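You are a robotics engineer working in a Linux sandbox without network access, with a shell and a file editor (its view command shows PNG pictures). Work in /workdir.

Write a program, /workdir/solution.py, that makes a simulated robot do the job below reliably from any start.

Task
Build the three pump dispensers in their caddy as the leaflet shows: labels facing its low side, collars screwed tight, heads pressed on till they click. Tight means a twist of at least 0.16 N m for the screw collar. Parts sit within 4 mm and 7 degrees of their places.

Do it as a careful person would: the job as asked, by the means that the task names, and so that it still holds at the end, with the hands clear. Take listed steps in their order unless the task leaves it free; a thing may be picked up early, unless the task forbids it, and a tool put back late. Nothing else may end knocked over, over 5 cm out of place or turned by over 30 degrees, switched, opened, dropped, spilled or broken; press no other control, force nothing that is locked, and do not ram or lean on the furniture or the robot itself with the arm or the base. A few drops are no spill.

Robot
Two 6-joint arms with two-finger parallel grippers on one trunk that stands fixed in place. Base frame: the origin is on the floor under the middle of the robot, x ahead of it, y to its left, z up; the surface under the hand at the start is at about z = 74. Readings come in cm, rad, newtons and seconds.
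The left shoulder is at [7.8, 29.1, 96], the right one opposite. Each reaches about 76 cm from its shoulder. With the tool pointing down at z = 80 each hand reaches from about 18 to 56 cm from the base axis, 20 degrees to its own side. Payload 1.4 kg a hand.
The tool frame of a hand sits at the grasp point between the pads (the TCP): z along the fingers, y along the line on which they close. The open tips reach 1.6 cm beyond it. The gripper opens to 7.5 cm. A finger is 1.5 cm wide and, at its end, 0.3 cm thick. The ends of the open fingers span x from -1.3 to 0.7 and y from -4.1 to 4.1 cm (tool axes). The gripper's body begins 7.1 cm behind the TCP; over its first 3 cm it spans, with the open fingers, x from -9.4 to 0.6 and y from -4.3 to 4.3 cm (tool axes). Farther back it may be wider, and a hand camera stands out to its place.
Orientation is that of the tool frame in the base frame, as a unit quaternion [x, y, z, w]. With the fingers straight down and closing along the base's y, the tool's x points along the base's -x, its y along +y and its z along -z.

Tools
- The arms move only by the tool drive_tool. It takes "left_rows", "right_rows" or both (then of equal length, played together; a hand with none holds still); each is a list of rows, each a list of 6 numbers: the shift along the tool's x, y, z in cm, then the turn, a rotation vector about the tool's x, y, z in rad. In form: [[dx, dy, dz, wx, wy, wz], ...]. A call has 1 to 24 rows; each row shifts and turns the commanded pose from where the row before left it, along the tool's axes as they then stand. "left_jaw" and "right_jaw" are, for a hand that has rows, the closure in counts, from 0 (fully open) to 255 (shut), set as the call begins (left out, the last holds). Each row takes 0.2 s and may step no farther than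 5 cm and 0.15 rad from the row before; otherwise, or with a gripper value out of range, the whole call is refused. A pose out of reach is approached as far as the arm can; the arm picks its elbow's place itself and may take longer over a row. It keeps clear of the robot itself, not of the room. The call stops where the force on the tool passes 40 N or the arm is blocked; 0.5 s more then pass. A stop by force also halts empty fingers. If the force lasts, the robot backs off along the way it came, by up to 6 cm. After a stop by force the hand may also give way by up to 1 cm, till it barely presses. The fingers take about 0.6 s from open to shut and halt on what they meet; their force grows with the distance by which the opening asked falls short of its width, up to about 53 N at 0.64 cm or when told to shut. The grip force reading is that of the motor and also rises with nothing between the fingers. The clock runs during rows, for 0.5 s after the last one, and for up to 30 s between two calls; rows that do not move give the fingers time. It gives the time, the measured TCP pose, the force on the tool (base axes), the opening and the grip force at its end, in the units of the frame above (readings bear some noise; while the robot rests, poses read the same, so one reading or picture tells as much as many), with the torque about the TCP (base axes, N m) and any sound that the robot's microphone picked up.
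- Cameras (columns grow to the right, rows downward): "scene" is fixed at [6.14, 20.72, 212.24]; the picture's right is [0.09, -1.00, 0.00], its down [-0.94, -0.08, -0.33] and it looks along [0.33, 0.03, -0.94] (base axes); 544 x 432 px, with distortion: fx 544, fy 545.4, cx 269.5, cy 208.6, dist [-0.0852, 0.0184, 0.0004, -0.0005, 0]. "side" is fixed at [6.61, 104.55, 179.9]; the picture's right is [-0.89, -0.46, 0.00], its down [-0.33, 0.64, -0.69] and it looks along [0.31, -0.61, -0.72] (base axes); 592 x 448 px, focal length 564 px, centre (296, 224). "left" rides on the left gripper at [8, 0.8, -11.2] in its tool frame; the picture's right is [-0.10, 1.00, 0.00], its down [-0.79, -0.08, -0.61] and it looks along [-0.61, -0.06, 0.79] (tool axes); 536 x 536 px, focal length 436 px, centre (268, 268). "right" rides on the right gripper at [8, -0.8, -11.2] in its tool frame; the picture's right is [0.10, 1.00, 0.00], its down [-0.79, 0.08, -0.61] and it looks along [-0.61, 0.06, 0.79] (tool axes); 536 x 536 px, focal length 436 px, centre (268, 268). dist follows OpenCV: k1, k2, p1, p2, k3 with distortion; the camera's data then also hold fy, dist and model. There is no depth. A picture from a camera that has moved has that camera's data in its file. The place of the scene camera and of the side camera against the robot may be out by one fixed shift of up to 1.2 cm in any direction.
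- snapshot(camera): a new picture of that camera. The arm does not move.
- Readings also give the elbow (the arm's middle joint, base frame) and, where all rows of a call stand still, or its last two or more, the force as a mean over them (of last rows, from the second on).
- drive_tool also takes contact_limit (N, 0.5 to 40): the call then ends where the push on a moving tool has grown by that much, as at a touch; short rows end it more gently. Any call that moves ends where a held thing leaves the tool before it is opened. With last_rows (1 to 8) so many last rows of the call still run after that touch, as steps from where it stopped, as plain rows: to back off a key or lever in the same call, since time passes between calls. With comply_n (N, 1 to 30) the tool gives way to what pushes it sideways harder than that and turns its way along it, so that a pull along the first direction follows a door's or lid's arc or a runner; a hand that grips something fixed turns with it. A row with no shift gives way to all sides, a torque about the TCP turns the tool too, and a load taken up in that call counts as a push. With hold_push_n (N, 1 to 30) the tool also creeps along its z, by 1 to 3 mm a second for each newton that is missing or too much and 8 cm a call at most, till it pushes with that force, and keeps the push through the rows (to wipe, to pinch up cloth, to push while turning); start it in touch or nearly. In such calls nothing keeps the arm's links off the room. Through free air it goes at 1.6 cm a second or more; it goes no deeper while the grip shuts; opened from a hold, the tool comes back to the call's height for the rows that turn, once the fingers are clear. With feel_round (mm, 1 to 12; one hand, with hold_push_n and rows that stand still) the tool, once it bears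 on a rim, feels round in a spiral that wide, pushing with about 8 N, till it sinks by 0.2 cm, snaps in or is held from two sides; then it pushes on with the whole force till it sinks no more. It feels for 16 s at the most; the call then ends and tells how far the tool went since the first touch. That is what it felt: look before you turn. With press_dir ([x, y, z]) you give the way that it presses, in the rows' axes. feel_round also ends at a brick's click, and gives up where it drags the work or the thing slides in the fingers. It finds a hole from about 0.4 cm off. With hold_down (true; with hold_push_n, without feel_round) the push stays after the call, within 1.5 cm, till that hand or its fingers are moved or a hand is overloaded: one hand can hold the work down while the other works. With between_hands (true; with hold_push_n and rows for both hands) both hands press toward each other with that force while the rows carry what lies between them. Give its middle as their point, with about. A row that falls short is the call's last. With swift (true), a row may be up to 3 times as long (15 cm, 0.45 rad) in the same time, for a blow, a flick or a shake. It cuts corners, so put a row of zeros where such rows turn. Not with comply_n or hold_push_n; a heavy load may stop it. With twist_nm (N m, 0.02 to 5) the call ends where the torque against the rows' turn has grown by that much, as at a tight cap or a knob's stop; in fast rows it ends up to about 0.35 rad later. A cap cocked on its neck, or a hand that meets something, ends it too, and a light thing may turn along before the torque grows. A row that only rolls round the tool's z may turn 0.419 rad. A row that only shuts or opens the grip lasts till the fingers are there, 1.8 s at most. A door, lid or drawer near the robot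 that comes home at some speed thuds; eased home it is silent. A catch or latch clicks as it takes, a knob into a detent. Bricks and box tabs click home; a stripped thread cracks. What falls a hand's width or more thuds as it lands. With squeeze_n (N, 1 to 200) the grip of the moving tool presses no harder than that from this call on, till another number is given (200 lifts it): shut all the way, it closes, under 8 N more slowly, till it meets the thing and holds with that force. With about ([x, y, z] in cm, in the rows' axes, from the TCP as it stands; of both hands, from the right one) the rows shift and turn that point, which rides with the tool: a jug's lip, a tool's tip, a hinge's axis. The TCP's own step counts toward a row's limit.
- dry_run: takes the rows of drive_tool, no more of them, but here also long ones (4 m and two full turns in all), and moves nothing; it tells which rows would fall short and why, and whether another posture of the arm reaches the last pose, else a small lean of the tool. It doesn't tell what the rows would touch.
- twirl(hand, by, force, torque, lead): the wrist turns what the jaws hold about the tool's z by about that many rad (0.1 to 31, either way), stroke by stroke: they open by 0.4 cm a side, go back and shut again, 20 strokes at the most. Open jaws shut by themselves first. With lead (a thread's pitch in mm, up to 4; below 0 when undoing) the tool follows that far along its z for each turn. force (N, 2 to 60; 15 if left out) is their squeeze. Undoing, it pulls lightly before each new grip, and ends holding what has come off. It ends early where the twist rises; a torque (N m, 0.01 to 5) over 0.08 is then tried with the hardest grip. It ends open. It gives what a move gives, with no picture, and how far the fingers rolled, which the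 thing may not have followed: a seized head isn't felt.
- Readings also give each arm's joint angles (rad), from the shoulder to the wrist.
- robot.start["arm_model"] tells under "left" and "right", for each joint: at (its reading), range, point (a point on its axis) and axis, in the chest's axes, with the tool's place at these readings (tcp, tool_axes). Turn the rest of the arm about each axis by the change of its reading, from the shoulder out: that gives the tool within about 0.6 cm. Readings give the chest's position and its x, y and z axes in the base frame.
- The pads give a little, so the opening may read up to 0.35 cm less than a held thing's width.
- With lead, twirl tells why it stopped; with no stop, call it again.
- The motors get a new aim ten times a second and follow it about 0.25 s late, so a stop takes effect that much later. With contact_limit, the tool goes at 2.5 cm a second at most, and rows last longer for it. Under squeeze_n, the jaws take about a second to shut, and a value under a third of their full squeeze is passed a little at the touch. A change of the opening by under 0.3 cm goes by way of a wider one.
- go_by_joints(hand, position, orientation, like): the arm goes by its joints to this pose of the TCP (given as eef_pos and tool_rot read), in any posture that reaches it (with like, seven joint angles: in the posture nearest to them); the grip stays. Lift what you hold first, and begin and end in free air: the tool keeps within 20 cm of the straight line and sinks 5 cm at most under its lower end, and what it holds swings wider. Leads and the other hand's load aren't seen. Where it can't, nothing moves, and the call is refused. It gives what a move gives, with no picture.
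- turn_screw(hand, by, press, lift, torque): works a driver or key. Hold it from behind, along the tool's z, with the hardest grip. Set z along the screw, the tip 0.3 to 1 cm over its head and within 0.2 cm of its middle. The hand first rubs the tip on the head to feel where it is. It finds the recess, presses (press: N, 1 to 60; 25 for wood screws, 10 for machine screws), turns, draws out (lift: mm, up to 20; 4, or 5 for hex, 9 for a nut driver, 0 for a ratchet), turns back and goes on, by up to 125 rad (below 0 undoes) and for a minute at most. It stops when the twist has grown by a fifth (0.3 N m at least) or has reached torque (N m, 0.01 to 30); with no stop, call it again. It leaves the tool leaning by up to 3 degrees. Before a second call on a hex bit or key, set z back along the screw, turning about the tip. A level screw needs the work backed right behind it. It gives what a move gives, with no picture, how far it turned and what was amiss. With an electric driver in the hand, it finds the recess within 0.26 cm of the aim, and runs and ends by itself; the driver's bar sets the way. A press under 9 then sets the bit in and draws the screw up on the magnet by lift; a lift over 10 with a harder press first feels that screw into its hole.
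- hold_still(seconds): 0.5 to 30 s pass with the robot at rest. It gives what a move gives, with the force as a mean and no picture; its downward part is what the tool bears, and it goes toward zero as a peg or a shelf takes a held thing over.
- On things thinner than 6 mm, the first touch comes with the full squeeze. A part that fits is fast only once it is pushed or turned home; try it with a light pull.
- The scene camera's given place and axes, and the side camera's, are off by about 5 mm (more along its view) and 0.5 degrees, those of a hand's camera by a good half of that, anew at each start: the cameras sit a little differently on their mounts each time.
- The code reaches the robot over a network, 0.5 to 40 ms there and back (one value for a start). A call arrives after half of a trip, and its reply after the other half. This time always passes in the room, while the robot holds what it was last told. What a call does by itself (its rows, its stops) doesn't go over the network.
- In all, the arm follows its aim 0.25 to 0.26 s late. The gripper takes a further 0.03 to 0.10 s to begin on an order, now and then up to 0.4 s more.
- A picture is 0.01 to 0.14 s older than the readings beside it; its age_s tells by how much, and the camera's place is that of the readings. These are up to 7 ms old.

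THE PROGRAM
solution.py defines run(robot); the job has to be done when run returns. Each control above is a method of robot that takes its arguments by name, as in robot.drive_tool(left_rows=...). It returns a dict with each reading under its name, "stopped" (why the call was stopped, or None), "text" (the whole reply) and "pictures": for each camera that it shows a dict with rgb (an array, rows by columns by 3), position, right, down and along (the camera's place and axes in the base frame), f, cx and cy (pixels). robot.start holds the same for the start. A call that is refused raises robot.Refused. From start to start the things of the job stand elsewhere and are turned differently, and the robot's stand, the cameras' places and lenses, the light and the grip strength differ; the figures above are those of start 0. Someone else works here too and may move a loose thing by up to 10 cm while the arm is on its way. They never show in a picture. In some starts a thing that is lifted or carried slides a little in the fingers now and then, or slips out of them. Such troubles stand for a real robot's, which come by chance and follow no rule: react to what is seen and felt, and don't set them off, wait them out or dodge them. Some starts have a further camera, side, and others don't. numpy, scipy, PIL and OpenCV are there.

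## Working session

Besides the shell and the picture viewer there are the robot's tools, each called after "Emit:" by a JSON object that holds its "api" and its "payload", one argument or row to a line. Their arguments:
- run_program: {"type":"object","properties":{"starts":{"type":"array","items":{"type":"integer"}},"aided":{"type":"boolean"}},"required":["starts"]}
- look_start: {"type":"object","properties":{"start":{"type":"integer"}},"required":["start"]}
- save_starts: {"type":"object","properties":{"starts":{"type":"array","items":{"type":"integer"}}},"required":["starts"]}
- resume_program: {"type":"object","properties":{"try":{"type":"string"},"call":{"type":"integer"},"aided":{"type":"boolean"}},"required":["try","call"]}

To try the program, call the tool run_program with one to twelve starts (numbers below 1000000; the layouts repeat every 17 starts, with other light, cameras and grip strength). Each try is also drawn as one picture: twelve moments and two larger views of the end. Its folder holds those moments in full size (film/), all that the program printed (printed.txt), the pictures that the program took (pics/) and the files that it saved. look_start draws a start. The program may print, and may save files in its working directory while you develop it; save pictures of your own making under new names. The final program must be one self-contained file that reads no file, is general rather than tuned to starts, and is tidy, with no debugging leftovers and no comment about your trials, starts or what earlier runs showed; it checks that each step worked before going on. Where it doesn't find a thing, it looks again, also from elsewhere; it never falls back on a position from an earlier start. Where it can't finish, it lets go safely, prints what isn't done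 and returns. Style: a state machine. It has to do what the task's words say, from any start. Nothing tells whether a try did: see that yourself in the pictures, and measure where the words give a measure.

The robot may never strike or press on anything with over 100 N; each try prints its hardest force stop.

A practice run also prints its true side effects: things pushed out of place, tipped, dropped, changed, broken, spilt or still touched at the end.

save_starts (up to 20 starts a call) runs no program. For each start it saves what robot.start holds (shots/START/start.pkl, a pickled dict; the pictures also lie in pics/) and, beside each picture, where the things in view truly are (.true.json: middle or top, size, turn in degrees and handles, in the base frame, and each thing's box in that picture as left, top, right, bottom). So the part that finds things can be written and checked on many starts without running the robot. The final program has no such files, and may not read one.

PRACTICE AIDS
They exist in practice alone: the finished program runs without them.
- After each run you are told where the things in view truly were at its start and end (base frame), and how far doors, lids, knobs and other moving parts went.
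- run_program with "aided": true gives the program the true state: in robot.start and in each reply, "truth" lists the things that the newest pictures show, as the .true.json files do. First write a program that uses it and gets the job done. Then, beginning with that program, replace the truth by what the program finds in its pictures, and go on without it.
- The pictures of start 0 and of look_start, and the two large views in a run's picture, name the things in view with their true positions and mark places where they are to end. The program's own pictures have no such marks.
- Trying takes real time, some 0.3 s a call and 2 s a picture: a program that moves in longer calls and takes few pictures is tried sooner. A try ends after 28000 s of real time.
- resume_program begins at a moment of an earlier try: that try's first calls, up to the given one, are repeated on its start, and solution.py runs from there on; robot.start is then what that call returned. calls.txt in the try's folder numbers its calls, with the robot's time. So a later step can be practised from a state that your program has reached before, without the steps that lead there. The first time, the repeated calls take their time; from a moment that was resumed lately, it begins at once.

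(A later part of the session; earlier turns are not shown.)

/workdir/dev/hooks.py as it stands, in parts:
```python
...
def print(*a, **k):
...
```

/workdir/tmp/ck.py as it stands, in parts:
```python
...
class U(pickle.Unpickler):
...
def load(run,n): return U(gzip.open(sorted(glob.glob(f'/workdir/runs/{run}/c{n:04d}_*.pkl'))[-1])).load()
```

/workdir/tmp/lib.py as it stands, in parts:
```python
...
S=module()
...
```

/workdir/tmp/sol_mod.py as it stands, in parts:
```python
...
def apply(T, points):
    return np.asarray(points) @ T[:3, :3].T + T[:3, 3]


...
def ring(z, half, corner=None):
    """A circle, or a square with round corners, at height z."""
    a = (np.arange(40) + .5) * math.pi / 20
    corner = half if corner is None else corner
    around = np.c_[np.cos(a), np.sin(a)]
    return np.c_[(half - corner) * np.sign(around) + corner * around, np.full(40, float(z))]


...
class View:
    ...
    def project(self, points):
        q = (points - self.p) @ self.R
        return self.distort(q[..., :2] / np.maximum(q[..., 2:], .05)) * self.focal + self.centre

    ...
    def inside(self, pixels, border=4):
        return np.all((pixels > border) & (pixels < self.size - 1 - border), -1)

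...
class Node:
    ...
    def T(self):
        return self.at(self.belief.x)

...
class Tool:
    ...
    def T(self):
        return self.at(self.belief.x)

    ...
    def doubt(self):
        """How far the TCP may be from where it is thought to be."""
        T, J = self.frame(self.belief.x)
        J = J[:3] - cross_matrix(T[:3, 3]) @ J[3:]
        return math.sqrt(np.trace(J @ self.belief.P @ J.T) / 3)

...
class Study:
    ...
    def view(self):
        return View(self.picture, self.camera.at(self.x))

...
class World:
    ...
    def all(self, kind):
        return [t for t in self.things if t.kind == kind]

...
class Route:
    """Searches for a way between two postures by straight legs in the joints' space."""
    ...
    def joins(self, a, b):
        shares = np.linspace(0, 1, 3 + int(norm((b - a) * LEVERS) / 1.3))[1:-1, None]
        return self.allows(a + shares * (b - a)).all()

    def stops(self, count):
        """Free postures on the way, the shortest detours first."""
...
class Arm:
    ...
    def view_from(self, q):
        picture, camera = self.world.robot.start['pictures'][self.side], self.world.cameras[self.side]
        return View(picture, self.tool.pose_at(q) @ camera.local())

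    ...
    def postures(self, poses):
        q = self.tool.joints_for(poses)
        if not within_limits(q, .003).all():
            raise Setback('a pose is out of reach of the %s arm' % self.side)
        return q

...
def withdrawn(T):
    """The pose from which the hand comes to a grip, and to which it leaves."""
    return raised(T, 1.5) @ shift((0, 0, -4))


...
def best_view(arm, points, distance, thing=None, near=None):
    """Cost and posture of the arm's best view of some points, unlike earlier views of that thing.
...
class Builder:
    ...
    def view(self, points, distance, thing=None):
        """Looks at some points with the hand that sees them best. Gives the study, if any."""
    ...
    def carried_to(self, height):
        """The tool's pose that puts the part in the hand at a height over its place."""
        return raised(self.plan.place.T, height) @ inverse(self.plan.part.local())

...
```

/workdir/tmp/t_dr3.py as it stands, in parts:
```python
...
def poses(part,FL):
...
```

```bash
cd /workdir; sed -n 331,607p src/p8*.py; cat dev/hooks.py
```

```text
    def line_up(self, goal, leeway, tries):
        """Brings the foot of the part to a goal, and the part upright."""
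        slack = spread(.08, .15, .02, .025 if self.plan.part.shape.period else .3)
        self.plan.arm.settle(goal, self.foot, leeway * slack, tries)

    def lower(self, height, push=0., sweep=0.):
        """Lowers the part to a height over its place, and pushes if it is held up.

        Then it turns the part by sweep, as far as there is room, and back again.
        """
        _, arm, part, _, place = self.plan
        goal, strain, axis = self.carried_to(height), arm.strain(part.p, push), place.T[:3, 3]
        path = list(arm.line(goal, .4))
        path += [path[-1] + share * strain for share in (.3, .6, 1) if push]
        if sweep:
            poses = standing(axis, sweep * np.array([1, 2, 3, 2, 1]) / 3) @ shift(-axis) @ goal
            free = np.isfinite(awkwardness(Room(arm, [part], False), [poses], arm.tool.opening))
            path += [*(arm.tool.joints_for(poses[free]) + strain), path[-1]]
        arm.work(path)

    def misfit(self, reason):
        self.job.misfits += 1
        self.job.puzzling = True
        return Setback(reason)

    def place_has_moved(self):
        _, arm, _, _, place = self.plan
        self.caddy.loosen(spread(.08, 0, 0, .004))
        if place.anchor is not self.caddy:
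            place.anchor.loosen(spread(.05, 0, 0, .02))
        self.caddy.doubted = self.has_moved(arm, place.anchor)
        return self.caddy.doubted

    def align(self):
        """Carries the part over its place. It looks at that first if it can't from above it."""
        _, arm, _, _, place = self.plan
        self.rest(arm.other)
        hover = arm.postures(self.carried_to(place.entry + HOVER))
        if not place.anchor:
            arm.travel(hover)
            self.world.look(arm.side, seek=True)
            return self.set_down
        if place.anchor is not self.caddy:
            shoulder = apply(place.anchor.T, ring(9.5, 2.5)[::5])
            view = arm.view_from(hover)
            if not view.inside(view.project(shoulder)).all():
                _, posture = best_view(arm, shoulder, 18, near=hover)
                arm.travel(hover if posture is None else posture)
                if self.place_has_moved():
                    return self.choose
        arm.travel(arm.postures(self.carried_to(place.entry + HOVER)))
        if self.place_has_moved():
            return self.choose
        self.way_out = arm, self.carried_to(place.entry + HOVER)
        arm.glide(self.carried_to(place.entry + .8), .8)
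        self.world.look(arm.side)
        return self.inspect if self.job.puzzling else self.thread

    def inspect(self):
        """After a misfit, the free hand's camera shows the part and its place from another side."""
        _, arm, part, _, _ = self.plan
        self.job.puzzling = False
        part.viewpoints = [self.world.cameras[arm.side].p]
        _, posture = best_view(arm.other, apply(part.T, ring(part.shape.bottom, 1.2)[::5]), 22, part)
        if posture is not None:
            arm.other.travel(posture)
            part.unsettle(1, 1)
            self.world.look(arm.other.side)
            self.rest(arm.other)
        return self.thread

    def thread(self):
        """Leads the part down the stretch where it has play."""
        arm, (*_, entry, snug) = self.plan.arm, self.spec
        if entry > snug:
            self.line_up(self.guess(.3) @ self.carried_to(entry + .5), 1.5, 4)
            for height in sorted({max(entry - 3, snug + .8), snug + .8}, reverse=True):
                self.lower(height)
                self.world.look(arm.side)
                beside, above = self.offset()
                if beside > .9 or above > min(height + 2, entry - .7):
                    raise self.misfit('it missed its way in')
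        return self.centre

    def centre(self):
        """Lines the part up closely, just over where its play ends."""
        snug = self.spec.snug
        self.line_up(self.guess(.1) @ self.carried_to(snug + .3), 1.5, 3)
        self.world.look(self.plan.arm.side)
        self.line_up(self.guess(.1) @ self.carried_to(snug), 1, 3 if snug else 5)
        return self.work_in if snug else self.release

    def work_in(self):
        """Sinks the part into its place. Turning it to and fro eases it past a rim."""
        head = self.plan.part.kind == 'head'
        self.plan.arm.sounds = ''
        for push, sweep in ((0, 0), (1, .3), (1.5, -.3), (3, .3), (4, -.3)):
            self.lower(0, push, sweep)
            if self.offset()[1] < (.95 if head else .38):
                return self.press if head else self.release
        raise self.misfit('it caught on the rim')

    def press(self):
        """Pushes a head onto its stem, harder and harder, until it clicks."""
        arm = self.plan.arm
        for push in range(8, 33, 4):
            self.lower(np.clip(self.offset()[1], 0, .8), push)
            if 'snap' in arm.sounds or 'click' in arm.sounds:
                return self.release
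        raise self.misfit('it did not click')

    def set_down(self):
        self.way_out = self.plan.arm, self.plan.arm.tool.T
        self.lower(0, 2)
        if self.offset()[1] < -.7:
            raise Setback('the table is not where it should be')
        return self.release

    def release(self):
        _, arm, part, _, place = self.plan
        arm.relax()
        if place.anchor:
            part.attach(place.anchor, LET_GO)
            part.anchor[2, 3] = place.local[2, 3]
            self.world.let_go = part
        else:
            part.put(None, shift((part.p - place.T[:3, 3]) * (1, 1, 0)) @ place.T,
                     ON_TABLE * .3 if place.T[2, 2] > .99 else FALLEN)
            self.world.tumbled.update([part.kind] * bool(place.T[2, 2] < .99))
        part.doubted, part.viewpoints = True, []
        self.way_out = arm, withdrawn(arm.tool.T)
        arm.jaws(arm.tool.opening + NARROW)
        self.leave(arm, withdrawn(arm.tool.T))
        self.world.look(arm.side)
        return self.verify if place.anchor else self.choose

    def verify(self):
        """Checks by sight that the part sits in its place. A head that has clicked stays on."""
        part = self.plan.part
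        if part.doubted:
            self.examine(part)
        if not self.sits(part) and part.kind != 'head':
            raise self.misfit('the %s does not sit in its place' % part.kind)
        return self.accept(part)

    def accept(self, part):
        job, place = self.job, self.goal(part.kind)
        beside = self.misplacement(part)[:3, 3] * (1, 1, 0) * (part.kind in COLOURS)
        yaw = yaw_of(inverse(place.T) @ part.T)
        part.put(place.anchor, place.local @ standing(beside, yaw), SEATED)
        part.fitted, job.part, job.done = True, job.part or part, part.kind != 'collar'
        self.world.let_go, job.misfits = None, 0
        return self.choose

    # ---- screwing

    def round_collar(self, heading):
        return standing(self.job.part.p) @ grips('collar', heading, self.strokes.tilt + 0 * heading)

    def hand_heading(self):
        T = self.strokes.arm.tool.T
        return self.heading + wrap(math.atan2(-T[0, 1], T[1, 1]) - self.heading)

    def take_collar(self):
        collar = self.job.part
        self.strokes = strokes = min((plan_strokes(arm, collar) for arm in self.arms),
                                     key=lambda plan: plan.cost)
        if math.isinf(strokes.cost):
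            raise Setback('no hand can turn it')
        grip = inverse(collar.T) @ self.round_collar(strokes.first)
        if not self.reach(strokes.arm, collar, withdrawn(collar.T @ grip), self.job.spec.width + NARROW):
            self.examine(collar)
            return self.choose
        self.close_in(strokes.arm, collar, grip)
        self.pinch(strokes.arm, collar)
        self.heading = strokes.first
        return self.screw

    def swing_back(self):
        """Lets go of the collar and takes it again at the start of the stroke."""
        collar, (_, arm, _, first, _) = self.job.part, self.strokes
        arm.relax()
        arm.jaws(self.job.spec.width + NARROW)
        headings = np.linspace(self.heading, first, 2 + int((first - self.heading) / .13))
        arm.follow(arm.postures(self.round_collar(headings[1:])))
        collar.parent.loosen(spread(.05, 0, 0, .06))
        self.caddy.loosen(spread(.1, 0, 0, .01))
        self.world.look(arm.side)
        arm.settle(self.round_collar(first), PAD, spread(.17, .17, .035, .2), 4)
        self.pinch(arm, collar)
        self.heading = first
        return self.screw

    def screw(self):
        """Turns the collar briskly while it runs free, and then by small steps until it's tight.

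        Toward the end the hand presses down, so that the caddy doesn't turn along.
        """
        job, (_, arm, _, first, last) = self.job, self.strokes
        collar, room = job.part, self.heading - last
        brisk = job.turned < FREE_RUN - .15 and job.snug_at is None
        if room < .03 or not brisk and job.turned < FREE_RUN + .1 and room < min(1.4, first - last - .3):
            return self.swing_back
        step = min(room, FREE_RUN - job.turned if brisk else .14 if job.snug_at is None else .05)
        headings = np.linspace(self.heading, self.heading - step, 2 + int(step / .14))[1:]
        path = arm.postures(self.round_collar(headings)) + arm.strain(collar.p, 3 if brisk else 13)
        before = self.hand_heading()
        stopped = arm.work(path, **({'twist_nm': .25} if brisk else {}))
        self.heading -= step
        job.turned += before - self.hand_heading()
        if stopped:
            self.heading = self.hand_heading()
        collar.anchor[2, 3] = job.spec.seat - min(PITCH * job.turned / (2 * math.pi), THREAD)
        self.way_out = arm, withdrawn(arm.tool.T)
        twist = arm.reply[arm.side + '_moment'][2]
        rise = twist - np.median(job.idle_twists[-3:] or [.05])
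        if rise < SNUG or brisk and not stopped:
            job.idle_twists += [twist] * (job.snug_at is None)
        elif job.snug_at is None:
            job.snug_at = job.turned
        if rise > TIGHT and not brisk:
            return self.square
        if job.turned > (2 * FREE_RUN if job.snug_at is None else job.snug_at + 1):
            job.snug_at, job.turned = None, FREE_RUN
            raise Setback('it turns without getting tight')
        return self.screw

    def square(self):
        """The bottle went along as far as its pocket lets it: it is put back by its collar."""
        arm, bottle = self.strokes.arm, self.job.part.parent
        arm.relax()
        self.caddy.loosen(spread(.3, 0, 0, .03))
        bottle.loosen(spread(.15, 0, .01, .1))
        self.world.look(arm.side)
        place = self.goal(bottle.kind)
        turned = yaw_of(inverse(place.T) @ bottle.T) - yaw_of(self.misplacement(bottle))
        self.plan = Plan(0, arm, bottle, None, place._replace(local=place.local @ standing((0, 0, 0), turned)))
        bottle.attach(arm.tool, IN_HAND)
        self.way_out = arm, self.carried_to(place.entry + HOVER)
        return self.centre

    # ---- setbacks and the end

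    def slipped(self):
        """A part that slips out right over its place has most likely dropped into it."""
        _, _, part, _, place = self.plan
        if place and place.anchor and self.offset()[0] < 1:
            part.put(place.anchor, place.local, LET_GO)
            part.doubted, self.world.let_go = True, part
        return self.recover

    def recover(self):
        """Takes a hand out of a tight spot. It lets go of anything that it isn't carrying."""
        if self.way_out:
            (arm, way_out), self.way_out = self.way_out, None
            arm.relax()
            if not arm.load:
                arm.jaws(max(arm.tool.opening, self.job.spec.width + NARROW))
            arm.glide(way_out, 1.)
        return self.choose

    def finish(self):
        for arm in self.arms:
            self.rest(arm)
        return None

    def report(self):
        undone = [str(job) for job in self.jobs if not job.done]
        print('Not done: %s.' % ', '.join(undone) if undone else 'All three dispensers are built.')


def run(robot):
    builder = Builder(robot)
    while builder.state:
        builder.step()
    builder.report()


# ================================================================ development hooks
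import os, pickle, time, traceback, sys, gzip
np.set_printoptions(precision=2, suppress=True, linewidth=200)
_KIND = {'neck seal': 'seal', 'screw collar': 'collar', 'pump head': 'head', 'caddy': 'caddy', 'pump': 'pump', **{c + ' bottle': c for c in COLOURS}}
class _D: log = None; n = 0; looks = 0; truth = None; t = 0; replies = []; t0 = time.time(); builder = None; overlays = True; prints = 0; depth = 0; events = None
def say(*a):
    print('[%d %.0fs]' % (_D.n, time.time() - _D.t0), *a, file=_D.log, flush=True)
class Proxy:
    def __init__(s, robot): s.robot = robot; s.start = robot.start; s.Refused = robot.Refused
    def __getstate__(s): return dict(start=s.start)
    def __getattr__(s, name):
        if name.startswith('__') or name == 'robot': raise AttributeError(name)
        def call(**k):
            r = getattr(s.robot, name)(**k); _D.n += 1
            _D.truth = r.get('truth', _D.truth)
            pics = {c: {**p, 'rgb': cv2.imencode('.png', p['rgb'])[1]} for c, p in (r.get('pictures') or {}).items()}
            pickle.dump((name, k, {**r, 'pictures': pics}), _D.rec); _D.rec.flush()
            if name != 'snapshot':
                odd = [l for l in r['text'].split('\n') if not l.startswith(('left', 'right', 't:', 'chest', 'truth', 'stops so far', 'heard: none'))]
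                if odd or r['stopped']: say('TEXT', r['stopped'], odd)
            return r
        return call
def true_parts():
    out = []
    for t in _D.truth or []:
        if t['name'] in _KIND: out.append((_KIND[t['name']], np.array(t['centre'], float), t.get('yaw', 0), t.get('tilt', 0)))
    return out
_MID = {'seal': (0, 0, .64), 'pump': (0, 0, -3.6), 'caddy': (0, 0, 3.1), 'collar': (0, 0, 1.1), 'head': (0, -1.55, 1.1)}
def versus(t):
    c = apply(t.T, _MID.get(t.kind, (0, 0, 6.1))); o = [a for a in true_parts() if a[0] == t.kind]
    if not o: return '%s %s' % (t.kind, c)
    k, p, yaw, tilt = min(o, key=lambda a: norm(a[1] - c))
    return '%s true %s yaw %s tilt %s err %s dyaw %.1f lean %.1f' % (t.kind, p, yaw, tilt, c - p, math.degrees(wrap(yaw_of(t.T) - math.radians(yaw), t.shape.period or 1e-9)), math.degrees(lean_of(t.T)))
def overlay(world, name, pic):
    kept = dict(world.table_colours); st = Study(world, name, pic); world.table_colours = kept; im = pic['rgb'][:, :, ::-1].copy(); v = st.view
    for s in st.sight([t for t in world.things if t.located]):
        u = v.project(apply(s.thing.T, s.points)); e, c = st.photo.edges(s.thing.shape.colour, u, s.normals, 2.5)
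        for a, ee, cc in zip(np.round(u).astype(int), e, c):
            if 0 <= a[1] < im.shape[0] and 0 <= a[0] < im.shape[1]: im[a[1], a[0]] = (0, 255, 0) if cc > .3 and abs(ee) < 1.5 else (0, 0, 255)
    return im
_look = World.look
def look(self, name, picture=None, *a, **k):
    picture = picture or self.robot.snapshot(camera=name)['pictures'][name]
    t0 = time.process_time(); st = _look(self, name, picture, *a, **k); q = st.qualities
    say('look', name, '%.1fs' % (time.process_time() - t0), ' '.join('%s%.2f' % (t.kind[:3], v) for t, v in q.items() if name in SIDES or v < .5), *['MISS ' + t.kind for t in st.missing], *['v%s%.1f' % (t.kind[:3], t.votes) for t in q if t.kind in AMBIGUITIES and t.votes < 4 and name in SIDES])
    b = _D.builder
    if b and b.plan and b.plan.part and _D.truth and name in SIDES and b.job and b.state.__name__ not in ('choose', 'search'):
        say('     ', versus(b.plan.part), 'Q%.2f/%.2f' % (q.get(b.plan.part, -1), st.shares.get(b.plan.part, -1)), held(b.plan.part))
        if b.plan.place.anchor and b.state.__name__ not in ('approach', 'grasp'): say('     ', versus(b.plan.place.anchor))
    if _D.overlays:
        im = overlay(self, name, picture); cv2.putText(im, '%d %s' % (_D.n, b.state.__name__ if b else ''), (4, 16), 0, .55, (255, 0, 255), 2)
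        cv2.imwrite('o%04d_%s.jpg' % (_D.n, name), im, [cv2.IMWRITE_JPEG_QUALITY, 92])
    return st
def held(t):
    if not isinstance(t.parent, Tool): return ''
    e = t.belief.x[t.cells]; return 'inhand %s %s' % (e[:3], np.degrees(e[3:]).round(1))
World.look = look
_stand = World.stand
def stand(self, thing, T):
    was = thing.p if thing.located else None; _stand(self, thing, T)
    if _D.n > 0: say('  STAND from', was, versus(thing))
World.stand = stand
_print = print
def print(*a, **k):
    if 'file' not in k:
        if sys.exc_info()[0] not in (None, Setback): say(traceback.format_exc())
        say('PRINT', *a); a = ('[%d]' % _D.n, *a)
        b = _D.builder
        if b and b.plan and b.plan.part and _D.truth: say('     ', versus(b.plan.part))
        _D.prints += 1
        if not str(a[1]).startswith(('Not done', 'All three', 'Trace')): return
        a = (str(a)[:150], 'setbacks', _D.prints - 1)
    _print(*a, **k)
_settle = Arm.settle
def settle(self, goal, point, slack, *a, **k):
    n = _D.n; e = _settle(self, goal, point, slack, *a, **k)
    say('  settle %d calls err %.2f' % (_D.n - n, e), apply(self.tool.T, point) - apply(goal, point)); return e
Arm.settle = settle
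_jaws = Arm.jaws
def jaws(self, *a, **k):
    r = _jaws(self, *a, **k); say('  jaws', a, self.tool.opening, self.reply[self.side + '_grip_force']); return r
Arm.jaws = jaws
def status(arm, tag=''):
    r = arm.reply; b = _D.builder
    say('  st', tag, 'F', r.get(arm.side + '_mean force', r[arm.side + '_force']), 'M', r[arm.side + '_moment'], 'lag', np.round(1e3 * (arm.aim - arm.tool.q)).astype(int), 'open', arm.tool.opening, 'off %.2f %.2f' % b.offset() if b.plan and b.plan.part else '', 'turned %.2f' % b.job.turned if b.job and b.job.turned else '')
_work = Arm.work
def work(self, path, *a, **k):
    r = _work(self, path, *a, **k); status(self); return r
Arm.work = work
def checkpoint(b):
    with gzip.open('c%04d_%s.pkl' % (_D.n, b.state.__name__), 'wb', 1) as f:
        start = b.world.robot.start
        b.world.robot.start = {**start, 'pictures': {c: {**p, 'rgb': np.zeros_like(p['rgb'])} for c, p in start['pictures'].items()}}
        pickle.dump(b, f); b.world.robot.start = start
class _U(pickle.Unpickler):
    def find_class(s, m, n): return globals()[n] if n in globals() and not m.startswith(('numpy', 'builtins', 'scipy')) else super().find_class(m, n)
def restore(path, robot):
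    b = _U(gzip.open(path)).load(); b.world.robot.robot = robot; b.world.robot.Refused = robot.Refused
    _D.n = int(os.path.basename(path)[1:5]); return b
def _register():
    import types
    if __name__ not in sys.modules or getattr(sys.modules[__name__], 'Builder', None) is not Builder:
        m = types.ModuleType(__name__); m.__dict__.update(globals()); sys.modules[__name__] = m
def traced(b):
    name = b.state.__name__
    if name == 'screw': return
    if name in ('choose', 'approach', 'align', 'recover', 'take_collar', 'thread', 'work_in', 'press', 'drag', 'square', 'verify'):
        try: checkpoint(b)
        except Exception as e: say('no checkpoint', repr(e))
    say('==', name, b.job or '', *((b.plan.arm.side, 'cost %.2f tilt %.0f' % (b.plan.cost, math.degrees(math.atan2(math.hypot(*b.plan.grip[:2, 2]), -b.plan.grip[2, 2])) * np.sign(-b.plan.grip[2, 0] or 1)), b.plan.part.p, '' if b.plan.place.anchor else 'RELAY %s' % b.plan.place.T[:3, 3]) if name == 'approach' else ()), (b.strokes.arm.side, np.round(b.strokes[2:], 2)) if name == 'square' else '')
def _ident(t): return None if t is None else t.side if isinstance(t, Tool) else _D.builder.world.things.index(t)
def _record(cls, name, make):
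    f = getattr(cls, name)
    def g(self, *a, **k):
        if _D.depth == 0 and (_D.builder or name == 'update'):
            pickle.dump((_D.n, _D.builder.state.__name__ if _D.builder else 'init', name, *make(self, *a, **k)), _D.events); _D.events.flush()
        _D.depth += 1
        try: return f(self, *a, **k)
        finally: _D.depth -= 1
    setattr(cls, name, g)
_record(Tool, 'update', lambda s, q, lag, o: (s.side, q, lag, o))
_record(World, 'look', lambda s, name, picture=None, seek=False: (name, picture is not None, seek))
_record(World, 'lose', lambda s, t: (_ident(t),))
_record(World, 'take', lambda s, t, tool, grip: (_ident(t), tool.side, grip))
_record(Thing, 'loosen', lambda s, d: (_ident(s), d))
_record(Thing, 'attach', lambda s, p, d: (_ident(s), _ident(p), d))
_record(Thing, 'put', lambda s, p, T, d: (_ident(s), _ident(p), T, d, s.T, None))
RESUME = None
LIMIT = 14
def stop_at(b): return b.setbacks >= LIMIT or _D.n > 1500
def resumed(b): pass
def run(robot):
    _register(); _D.log = open('log.txt', 'w'); _D.rec = open('rec.pkl', 'wb'); _D.events = open('events.pkl', 'wb'); _D.truth = robot.start.get('truth'); _D.t0 = time.time()
    pickle.dump(dict(robot.start), _D.rec)
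    try:
        b = _D.builder = restore(RESUME, robot) if RESUME else Builder(Proxy(robot))
        resumed(b)
        while b.state and not stop_at(b):
            traced(b)
            b.step()
        b.report()
    except Exception:
        say(traceback.format_exc()); print(traceback.format_exc()[-400:])
    try: checkpoint(b)
    except Exception: pass
    say('END cpu %.0f' % time.process_time())
```

```bash
cd /workdir; cat tmp/L.sh tmp/ck.py tmp/t_one.py tmp/t_calls.py; for s in 21 22 23 31 29 19; do echo "=== $s"; grep -E "PRINT|TEXT" runs/017_start$s/log.txt | cut -c1-220 | head -24; done
```

```text
#!/bin/bash
# L.sh run from to
awk -v a=$2 -v b=$3 '{n=substr($1,2)+0} /^\[/{on=(n>=a&&n<=b)} on' /workdir/runs/$1/log.txt | sed -E 's/ [0-9]+s\]/]/; s/  +/ /g; s/\[ /[/g' | cut -c1-${4:-190}
from lib import *
import gzip
class Called(Exception): pass
class Proxy:
    class Refused(Exception): pass
    def __getattr__(s,name):
        if name.startswith('__'): raise AttributeError(name)
        def call(**k): raise Called(name)
        return call
class U(pickle.Unpickler):
    def find_class(s,m,n): return Proxy if n=='Proxy' else getattr(S,n) if hasattr(S,n) and not m.startswith(('numpy','builtins','scipy')) else super().find_class(m,n)
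def load(run,n): return U(gzip.open(sorted(glob.glob(f'/workdir/runs/{run}/c{n:04d}_*.pkl'))[-1])).load()
"""t_one.py run checkpoint call: colour maps of one picture, with the belief of a checkpoint"""
import ck
from replay import *
run,c,n=sys.argv[1],int(sys.argv[2]),int(sys.argv[3])
b=ck.load(run,c);w=b.world;R=records(run);name=R[n][1]['camera'];pic=decode(R[n][2]['pictures'][name])
st=S.Study(w,name,pic);print(w.table_colours);st.match();print({t.kind:round(float(q),2) for t,q in st.qualities.items()})
p=st.photo
m=np.dstack([p.map(k) for k in (sys.argv[4:] or ['table','dark','rack'])])*255
cv2.imwrite('tmp/m.png',np.hstack([np.clip(p.image[:,:,::-1]*170,0,255),m]).astype(np.uint8))
import sys,pickle; sys.path.insert(0,'/workdir/tmp')
from lib import *
import numpy as np
np.set_printoptions(precision=3,suppress=True,linewidth=200)
run,a,b,side=sys.argv[1],int(sys.argv[2]),int(sys.argv[3]),sys.argv[4]
f=open('/workdir/runs/%s/rec.pkl'%run,'rb'); pickle.load(f); n=0
ev=open('/workdir/runs/%s/events.pkl'%run,'rb'); lags={}
try:
    while 1:
        e=pickle.load(ev)
        if e[2]=='update' and e[3]==side: lags[e[0]]=e[5]
except EOFError: pass
try:
    while 1:
        name,k,r=pickle.load(f); n+=1
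        if a<=n<=b and name!='snapshot':
            print(n,name,len(k.get(side+'_rows',[])),r[side+'_eef_pos'],np.delete(r[side+'_joint angles'],2),'lag',lags.get(n),r[side+'_force'])
        if n>b: break
except EOFError: pass
=== 21
[642 2297s] TEXT None ['heard: snap']
[672 2390s] TEXT None ['heard: snap']
[692 2479s] PRINT head of the blue bottle: no hand can take it
[694 2505s] PRINT head of the blue bottle: no hand can take it
[696 2535s] PRINT head of the blue bottle: no hand can take it
[698 2577s] PRINT head of the blue bottle: no hand can take it
[700 2600s] PRINT head of the blue bottle: no hand can take it
[702 2622s] PRINT head of the blue bottle: no hand can take it
[704 2648s] PRINT head of the blue bottle: no hand can take it
[706 2675s] PRINT head of the blue bottle: no hand can take it
[708 2696s] PRINT head of the blue bottle: no hand can take it
[710 2723s] PRINT head of the blue bottle: no hand can take it
[712 2744s] PRINT head of the blue bottle: no hand can take it
[714 2767s] PRINT head of the blue bottle: no hand can take it
[716 2786s] PRINT head of the blue bottle: no hand can take it
[718 2806s] PRINT head of the blue bottle: no hand can take it
[718 2806s] PRINT Not done: head of the blue bottle.
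=== 22
[57 239s] PRINT brown bottle: found no free way for the left arm
[219 755s] PRINT pump of the green bottle: it missed its way in
[461 1648s] PRINT collar of the brown bottle: it caught on the rim
[690 2560s] TEXT None ['heard: snap']
[713 2685s] PRINT head of the brown bottle: found no free way for the right arm
[713 2695s] PRINT head of the brown bottle: found no free way for the right arm
[713 2702s] PRINT head of the brown bottle: found no free way for the right arm
[713 2707s] PRINT head of the brown bottle: found no free way for the right arm
[713 2712s] PRINT head of the brown bottle: found no free way for the right arm
[713 2717s] PRINT head of the brown bottle: found no free way for the right arm
[713 2723s] PRINT head of the brown bottle: found no free way for the right arm
[713 2729s] PRINT head of the brown bottle: found no free way for the right arm
[713 2736s] PRINT head of the brown bottle: found no free way for the right arm
[713 2744s] PRINT head of the brown bottle: found no free way for the right arm
[713 2753s] PRINT head of the brown bottle: found no free way for the right arm
[713 2753s] PRINT Not done: head of the brown bottle, head of the blue bottle.
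=== 23
[90 328s] PRINT blue bottle: a pose is out of reach of the left arm
[95 353s] PRINT blue bottle: no hand can take it
[97 383s] PRINT blue bottle: no hand can take it
[99 411s] PRINT blue bottle: no hand can take it
[101 444s] PRINT blue bottle: no hand can take it
[103 470s] PRINT blue bottle: no hand can take it
[111 521s] PRINT blue bottle: a pose is out of reach of the left arm
[116 544s] PRINT blue bottle: no hand can take it
[118 568s] PRINT blue bottle: no hand can take it
[120 589s] PRINT blue bottle: no hand can take it
[122 610s] PRINT blue bottle: no hand can take it
[124 633s] PRINT blue bottle: no hand can take it
[126 654s] PRINT blue bottle: no hand can take it
[128 673s] PRINT blue bottle: no hand can take it
[128 673s] PRINT Not done: blue bottle, seal of the green bottle, seal of the brown bottle, seal of the blue bottle, pump of the green bottle, pump of the brown bottle, pump of the blue bottle, collar of the green bottle
=== 31
[644 2311s] TEXT None ['heard: snap']
[680 2416s] TEXT None ['heard: snap']
[686 2436s] PRINT head of the blue bottle: no hand can take it
[688 2450s] PRINT head of the blue bottle: no hand can take it
[690 2464s] PRINT head of the blue bottle: no hand can take it
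[692 2485s] PRINT head of the blue bottle: no hand can take it
[694 2501s] PRINT head of the blue bottle: no hand can take it
[696 2516s] PRINT head of the blue bottle: no hand can take it
[698 2537s] PRINT head of the blue bottle: no hand can take it
[700 2552s] PRINT head of the blue bottle: no hand can take it
[702 2569s] PRINT head of the blue bottle: no hand can take it
[704 2587s] PRINT head of the blue bottle: no hand can take it
[706 2611s] PRINT head of the blue bottle: no hand can take it
[708 2637s] PRINT head of the blue bottle: no hand can take it
[710 2652s] PRINT head of the blue bottle: no hand can take it
[712 2666s] PRINT head of the blue bottle: no hand can take it
[712 2666s] PRINT Not done: head of the blue bottle.
=== 29
[71 272s] TEXT stopped in row 7 (left hand): the held thing left the tool; the commanded pose is now the measured one ['stopped in row 7 (left hand): the held thing left the tool; the commanded pose is now the measured o
[71 272s] PRINT brown bottle: the brown slipped out of the left hand
[158 556s] TEXT stopped in row 14 (left hand): the held thing left the tool; the commanded pose is now the measured one ['heard: thud', 'stopped in row 14 (left hand): the held thing left the tool; the commanded pose is 
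[158 556s] PRINT seal of the green bottle: the seal slipped out of the left hand
[351 1632s] TEXT None ['heard: thud']
[352 1635s] TEXT None ['heard: thud, thud, thud']
[359 1657s] PRINT seal of the blue bottle: got no clear view of the seal
[429 1919s] PRINT seal of the blue bottle: found nothing to go on with
[457 1991s] PRINT pump of the green bottle: it missed its way in
[769 3004s] TEXT None ['heard: snap']
[801 3086s] TEXT None ['heard: snap']
[807 3098s] PRINT Not done: seal of the blue bottle, pump of the blue bottle, collar of the blue bottle, head of the blue bottle.
=== 19
[258 849s] TEXT stopped in row 12 (right hand): the held thing left the tool; the commanded pose is now the measured one ['stopped in row 12 (right hand): the held thing left the tool; the commanded pose is now the measu
[258 849s] PRINT pump of the brown bottle: the pump slipped out of the right hand
[287 940s] PRINT pump of the brown bottle: it missed its way in
[397 1338s] PRINT pump of the blue bottle: found nothing to go on with
[412 1382s] PRINT pump of the blue bottle: the right arm is held back
[482 1670s] PRINT pump of the blue bottle: found nothing to go on with
[567 2014s] PRINT pump of the blue bottle: found nothing to go on with
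[806 2893s] TEXT None ['heard: snap']
[838 3000s] TEXT None ['heard: snap']
[844 3013s] PRINT Not done: pump of the blue bottle, collar of the blue bottle, head of the blue bottle.
```

```bash
cd /workdir; export OMP_NUM_THREADS=1 OPENBLAS_NUM_THREADS=1; tmp/L.sh 017_start22 692 713 | head -40; ls runs/017_start22 | grep -E "^c0(05|7)"; cat tmp/lib.py
cat > tmp/t_way.py <<'E'
import ck
from lib import *
np.set_printoptions(precision=2,suppress=True,linewidth=200)
run,c=sys.argv[1],int(sys.argv[2])
fs=sorted(glob.glob(f'/workdir/runs/{run}/c{c:04d}_*.pkl'));print(fs)
import gzip
b=ck.U(gzip.open([f for f in fs if sys.argv[3] in f][0])).load()
_,arm,part,grip,place=b.plan
print(arm.side,arm.tool.q,arm.other.tool.q,arm.tool.doubt())
hover=arm.postures(b.carried_to(place.entry+S.HOVER)) if arm.load else arm.postures(S.withdrawn(part.T@grip))
print('hover',hover)
r=S.Route(arm,hover,2+2*arm.tool.doubt(),bool(arm.load))
print('gaps',r.gaps,r.poses[:,:3,3],r.poses[:,2,:3])
for t in b.world.things: print(t.kind,t.located,t.p)
st=r.stops(400);print(len(st))
print(sum(r.joins(r.ends[0],q) for q in st),sum(r.joins(q,r.ends[1]) for q in st))
if place.anchor is not b.caddy and arm.load:
    shoulder=S.apply(place.anchor.T,S.ring(9.5,2.5)[::5]);view=arm.view_from(hover)
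    print(view.inside(view.project(shoulder)).all())
    print(S.best_view(arm,shoulder,18,near=hover))
E
python tmp/t_way.py 017_start22 713 align
```

```text
[692] jaws (3.96,) 3.97 0.0
[694] look left 0.6s fin0.99 fin0.91 gre0.97 bro0.89 col0.94 col0.96 hea1.00 pum0.92
[694] head true [44.3 18.9 91.8] yaw -90.0 tilt 1 err [-0.76 0.52 -0.03] dyaw -0.2 lean 0.3 Q1.00/0.51 
[694] green true [45.8 18.9 81.3] yaw 90.0 tilt 0 err [-0.72 0.47 -0.02] dyaw 0.3 lean 0.0
[694] == verify head of the green bottle 
[694] == choose head of the green bottle 
[695] look scene 0.4s 
[696] look side 0.5s 
[696] == approach head of the brown bottle right cost 4.08 tilt -30 [40.28 -20.01 73.99] RELAY [30.77 -1.34 74. ] 
[699] jaws (4.8,) 4.86 0.0
[703] look right 0.2s fin1.00 fin1.00 hea0.86
[703] head true [41.7 -21.7 75.1] yaw 37.0 tilt 0 err [-0.5 0.49 -0.01] dyaw 0.1 lean 0.0 Q0.86/1.00 
[703] == grasp head of the brown bottle 
[705] settle 1 calls err 0.52 [0.12 0.03 0.07]
[706] look right 0.2s fin1.00 fin1.00 hea0.76
[706] head true [41.7 -21.7 75.1] yaw 37.0 tilt 0 err [-0.5 0.49 -0.01] dyaw 0.0 lean 0.0 Q0.76/1.00 
[710] settle 3 calls err 1.14 [-0.04 -0.15 0.05]
[711] jaws (0, 45) 2.37 41.8
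[713] look right 0.1s hea1.00
[713] head true [41.7 -21.8 77.7] yaw 37.0 tilt 1 err [-0.44 0.47 -0.08] dyaw 0.1 lean 0.7 Q1.00/0.76 inhand [0.13 0. 0.09] [0. -0.2 -0.2]
[713] == align head of the brown bottle 
[713] PRINT head of the brown bottle: found no free way for the right arm
[713] head true [41.7 -21.8 77.7] yaw 37.0 tilt 1 err [-0.44 0.47 -0.08] dyaw 0.1 lean 0.7
[713] == recover head of the brown bottle 
[713] == choose head of the brown bottle 
[713] == align head of the brown bottle 
[713] PRINT head of the brown bottle: found no free way for the right arm
[713] head true [41.7 -21.8 77.7] yaw 37.0 tilt 1 err [-0.44 0.47 -0.08] dyaw 0.1 lean 0.7
[713] == recover head of the brown bottle 
[713] == choose head of the brown bottle 
[713] == align head of the brown bottle 
[713] PRINT head of the brown bottle: found no free way for the right arm
[713] head true [41.7 -21.8 77.7] yaw 37.0 tilt 1 err [-0.44 0.47 -0.08] dyaw 0.1 lean 0.7
[713] == recover head of the brown bottle 
[713] == choose head of the brown bottle 
[713] == align head of the brown bottle 
[713] PRINT head of the brown bottle: found no free way for the right arm
[713] head true [41.7 -21.8 77.7] yaw 37.0 tilt 1 err [-0.44 0.47 -0.08] dyaw 0.1 lean 0.7
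[713] == recover head of the brown bottle 
[713] == choose head of the brown bottle 
c0057_align.pkl
c0057_choose.pkl
c0057_recover.pkl
c0713_align.pkl
c0713_choose.pkl
c0713_recover.pkl
import sys,glob,types,pickle,json,cv2,numpy as np,math,time
sys.path[:0]=['/workdir/tmp']
np.set_printoptions(precision=2,suppress=True,linewidth=200)
def module():
    src=''.join(open(f).read() for f in sorted(glob.glob('/workdir/src/p*.py')))
    open('/workdir/tmp/sol_mod.py','w').write(src)
    import sol_mod;return sol_mod
S=module()
KIND={'neck seal':'seal','screw collar':'collar','pump head':'head','caddy':'caddy','pump':'pump',**{c+' bottle':c for c in('green','brown','blue')}}
def true_poses(T):
    out=[]
    for t in T:
        if t['name'] not in KIND: continue
        k=KIND[t['name']];yaw=math.radians(t['yaw']);sh=S.SHAPES[k];p=np.array(t['centre'],float)-S.turn(2,yaw)@(0,-1.55 if k=='head' else 0,0)
        p[2]-={'seal':.64,'pump':-3.6,'caddy':3.1,'collar':1.1,'head':1.1}.get(k,6.1);out.append((k,p,yaw))
    return out
def compare(world,T):
    o=[];TP=true_poses(T)
    for t in world.things:
        if t.kind in('rack','leaflet'):
            o.append('%s %s'%(t.kind,'%.0f,%.0f,%.0f'%(*t.p[:2],math.degrees(S.yaw_of(t.T))) if t.located else '--'));continue
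        if not t.located:o.append(t.kind+' --');continue
        k,p,yaw=min([a for a in TP if a[0]==t.kind],key=lambda a:np.linalg.norm(a[1]-t.p))
        o.append('%s%s %.1f%s'%(t.kind[:4],'?'*int(t.doubted),np.linalg.norm(p-t.p),'/%.0f'%math.degrees(S.wrap(S.yaw_of(t.T)-yaw,t.shape.period)) if t.shape.period else ''))
    return ' | '.join(o)
def overlay(world,name,pic,k=1.5):
    st=S.Study(world,name,pic);im=cv2.resize(pic['rgb'][:,:,::-1].copy(),None,fx=k,fy=k,interpolation=cv2.INTER_CUBIC);v=st.view
    tool=st.camera.parent
    for s in st.sight([t for t in world.things if t.located]+(list(tool.fingers.values()) if tool else [])):
        u=v.project(S.apply(s.thing.T,s.points));e,c=st.photo.edges(s.thing.shape.colour,u,s.normals,2.5)
        for a,ee,cc in zip(u,e,c): cv2.circle(im,tuple(np.round((a+.5)*k-.5).astype(int).tolist()),1,(0,255,0) if cc>.3 and abs(ee)<1.2 else (0,0,255),-1 if k>1.6 else 0)
    return im
['/workdir/runs/017_start22/c0713_align.pkl', '/workdir/runs/017_start22/c0713_choose.pkl', '/workdir/runs/017_start22/c0713_recover.pkl']
right [ 0.57  0.66  1.98  0.56  2.07 -1.58] [-2.11 -0.05  1.41  1.31  1.57 -0.01] 0.1871634538615109
hover [0.46 0.72 1.85 0.69 1.03 1.58]
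gaps [1.77 2.24] [[ 40.07 -19.74  78.49]
 [ 31.    -1.74  78.95]] [[ 0.49  0.01 -0.87]
 [ 0.5  -0.   -0.87]]
green True [45.12 19.35 75.19]
blue True [45.21  3.62 75.22]
seal True [45.08 19.36 86.59]
seal True [45.27  3.58 86.63]
seal True [45.36 11.36 86.59]
caddy True [45.24 11.46 74.01]
brown True [45.34 11.42 75.19]
rack True [ 54.51 -17.49  74.  ]
collar True [45.3  11.41 86.2 ]
collar True [45.2   3.59 86.23]
collar True [45.11 19.36 86.22]
head True [ 40.32 -20.09  76.54]
head True [45.12 19.4  90.62]
head True [ 34.78 -32.64  73.99]
pump True [45.15 19.4  87.84]
pump True [45.3  11.4  87.83]
pump True [45.2   3.62 87.84]
leaflet True [69. 11. 74.]
230
116 111Traceback (most recent call last):
  File "/workdir/tmp/t_way.py", line 18, in <module>
    shoulder=S.apply(place.anchor.T,S.ring(9.5,2.5)[::5]);view=arm.view_from(hover)
                     ^^^^^^^^^^^^^^
AttributeError: 'NoneType' object has no attribute 'T'
```

```bash
cd /workdir; export OMP_NUM_THREADS=1 OPENBLAS_NUM_THREADS=1; tmp/L.sh 017_start22 40 62 | grep -vE "settle|jaws" | head -30; sed -i 's/^if place.anchor is not b.caddy/if place.anchor and place.anchor is not b.caddy/; s/^for t in b.world.things: print.*//' tmp/t_way.py; python tmp/t_way.py 017_start22 57 align; grep -E "PRINT" runs/017_start28/log.txt; ls runs/017_start28 | grep recover
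```

```text
[40] look left 0.2s gre1.00 cad0.98
[40] green true [45.9 19. 81.4] yaw 90.0 tilt 1 err [-0.82 0.41 -0.02] dyaw 0.2 lean 0.5 Q1.00/0.47 inhand [-0.07 -0.02 -0. ] [-0. -0. -0.3]
[40] caddy true [45.9 11. 77.1] yaw -90.0 tilt 0 err [-0.77 0.45 0. ] dyaw 0.1 lean 0.0
[41] == release green bottle 
[45] look left 0.4s fin0.99 fin0.94 gre1.00 cad0.98
[45] green true [45.8 18.9 81.3] yaw 90.0 tilt 0 err [-0.75 0.47 -0.08] dyaw -0.1 lean 0.2 Q1.00/0.60 
[45] caddy true [45.9 11. 77.1] yaw -90.0 tilt 0 err [-0.77 0.45 0. ] dyaw 0.1 lean 0.0
[45] == verify green bottle 
[45] == choose green bottle 
[46] look scene 1.6s pum0.48 MISS seal
[47] look side 0.7s 
[47] == approach brown bottle left cost 0.70 tilt 15 [41.29 54.83 74. ] 
[50] look left 0.3s fin0.94 fin0.94 blu0.83 bro0.93 vbro2.6
[50] brown true [42.3 54.4 80.1] yaw -13.0 tilt 0 err [-1.01 0.45 -0. ] dyaw 0.7 lean 0.0 Q0.93/0.78 
[50] == grasp brown bottle 
[52] look left 0.3s fin0.95 fin0.97 blu0.37 bro0.91
[52] brown true [42.3 54.4 80.1] yaw -13.0 tilt 0 err [-1. 0.47 -0. ] dyaw 1.0 lean 0.0 Q0.91/0.84 
[57] look left 0.2s bro0.89
[57] brown true [42.3 54.4 82.5] yaw -12.0 tilt 0 err [-0.99 0.56 -0.09] dyaw 0.1 lean 0.1 Q0.89/0.83 inhand [-0.02 0.01 0.05] [0.1 0. 0.2]
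[57] == align brown bottle 
[57] PRINT brown bottle: found no free way for the left arm
[57] brown true [42.3 54.4 82.5] yaw -12.0 tilt 0 err [-0.99 0.56 -0.09] dyaw 0.1 lean 0.1
[57] == recover brown bottle 
[57] == choose brown bottle 
[57] == align brown bottle 
[60] look left 0.4s gre0.98 cad1.00 bro0.93 rac1.00
[60] brown true [45.5 10.8 86.9] yaw -90.0 tilt 0 err [-0.73 0.48 0.02] dyaw -0.0 lean 0.3 Q0.93/0.83 inhand [-0.02 0.02 0.06] [-0. 0.1 0.2]
[60] caddy true [45.9 11. 77.1] yaw -90.0 tilt 0 err [-0.77 0.51 0.01] dyaw 0.2 lean 0.0
[62] look left 0.3s gre0.98 cad0.95 bro0.97 rac1.00
[62] brown true [45.8 10.9 85.4] yaw -90.0 tilt 0 err [-0.71 0.53 0. ] dyaw 0.1 lean 0.1 Q0.97/0.83 inhand [-0.02 0.03 0.07] [-0.1 0.1 0.2]
['/workdir/runs/017_start22/c0057_align.pkl', '/workdir/runs/017_start22/c0057_choose.pkl', '/workdir/runs/017_start22/c0057_recover.pkl']
left [-0.57  0.66  1.29  1.05  1.77  0.76] [-2.1  -0.05  1.39  1.3   1.58  0.02] 0.2228296167437714
hover [0.43 0.66 1.12 1.17 1.67 0.41]
gaps [1.43 0.96] [[41.28 54.65 88.35]
 [44.8  11.46 92.95]] [[-0.26  0.   -0.97]
 [-0.26 -0.   -0.97]]
185
97 31
[723 2660s] PRINT head of the blue bottle: found no free way for the right arm
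[723 2665s] PRINT head of the blue bottle: found no free way for the right arm
[723 2673s] PRINT head of the blue bottle: found no free way for the right arm
[723 2682s] PRINT head of the blue bottle: found no free way for the right arm
[768 2866s] PRINT All three dispensers are built.
c0723_recover.pkl
```

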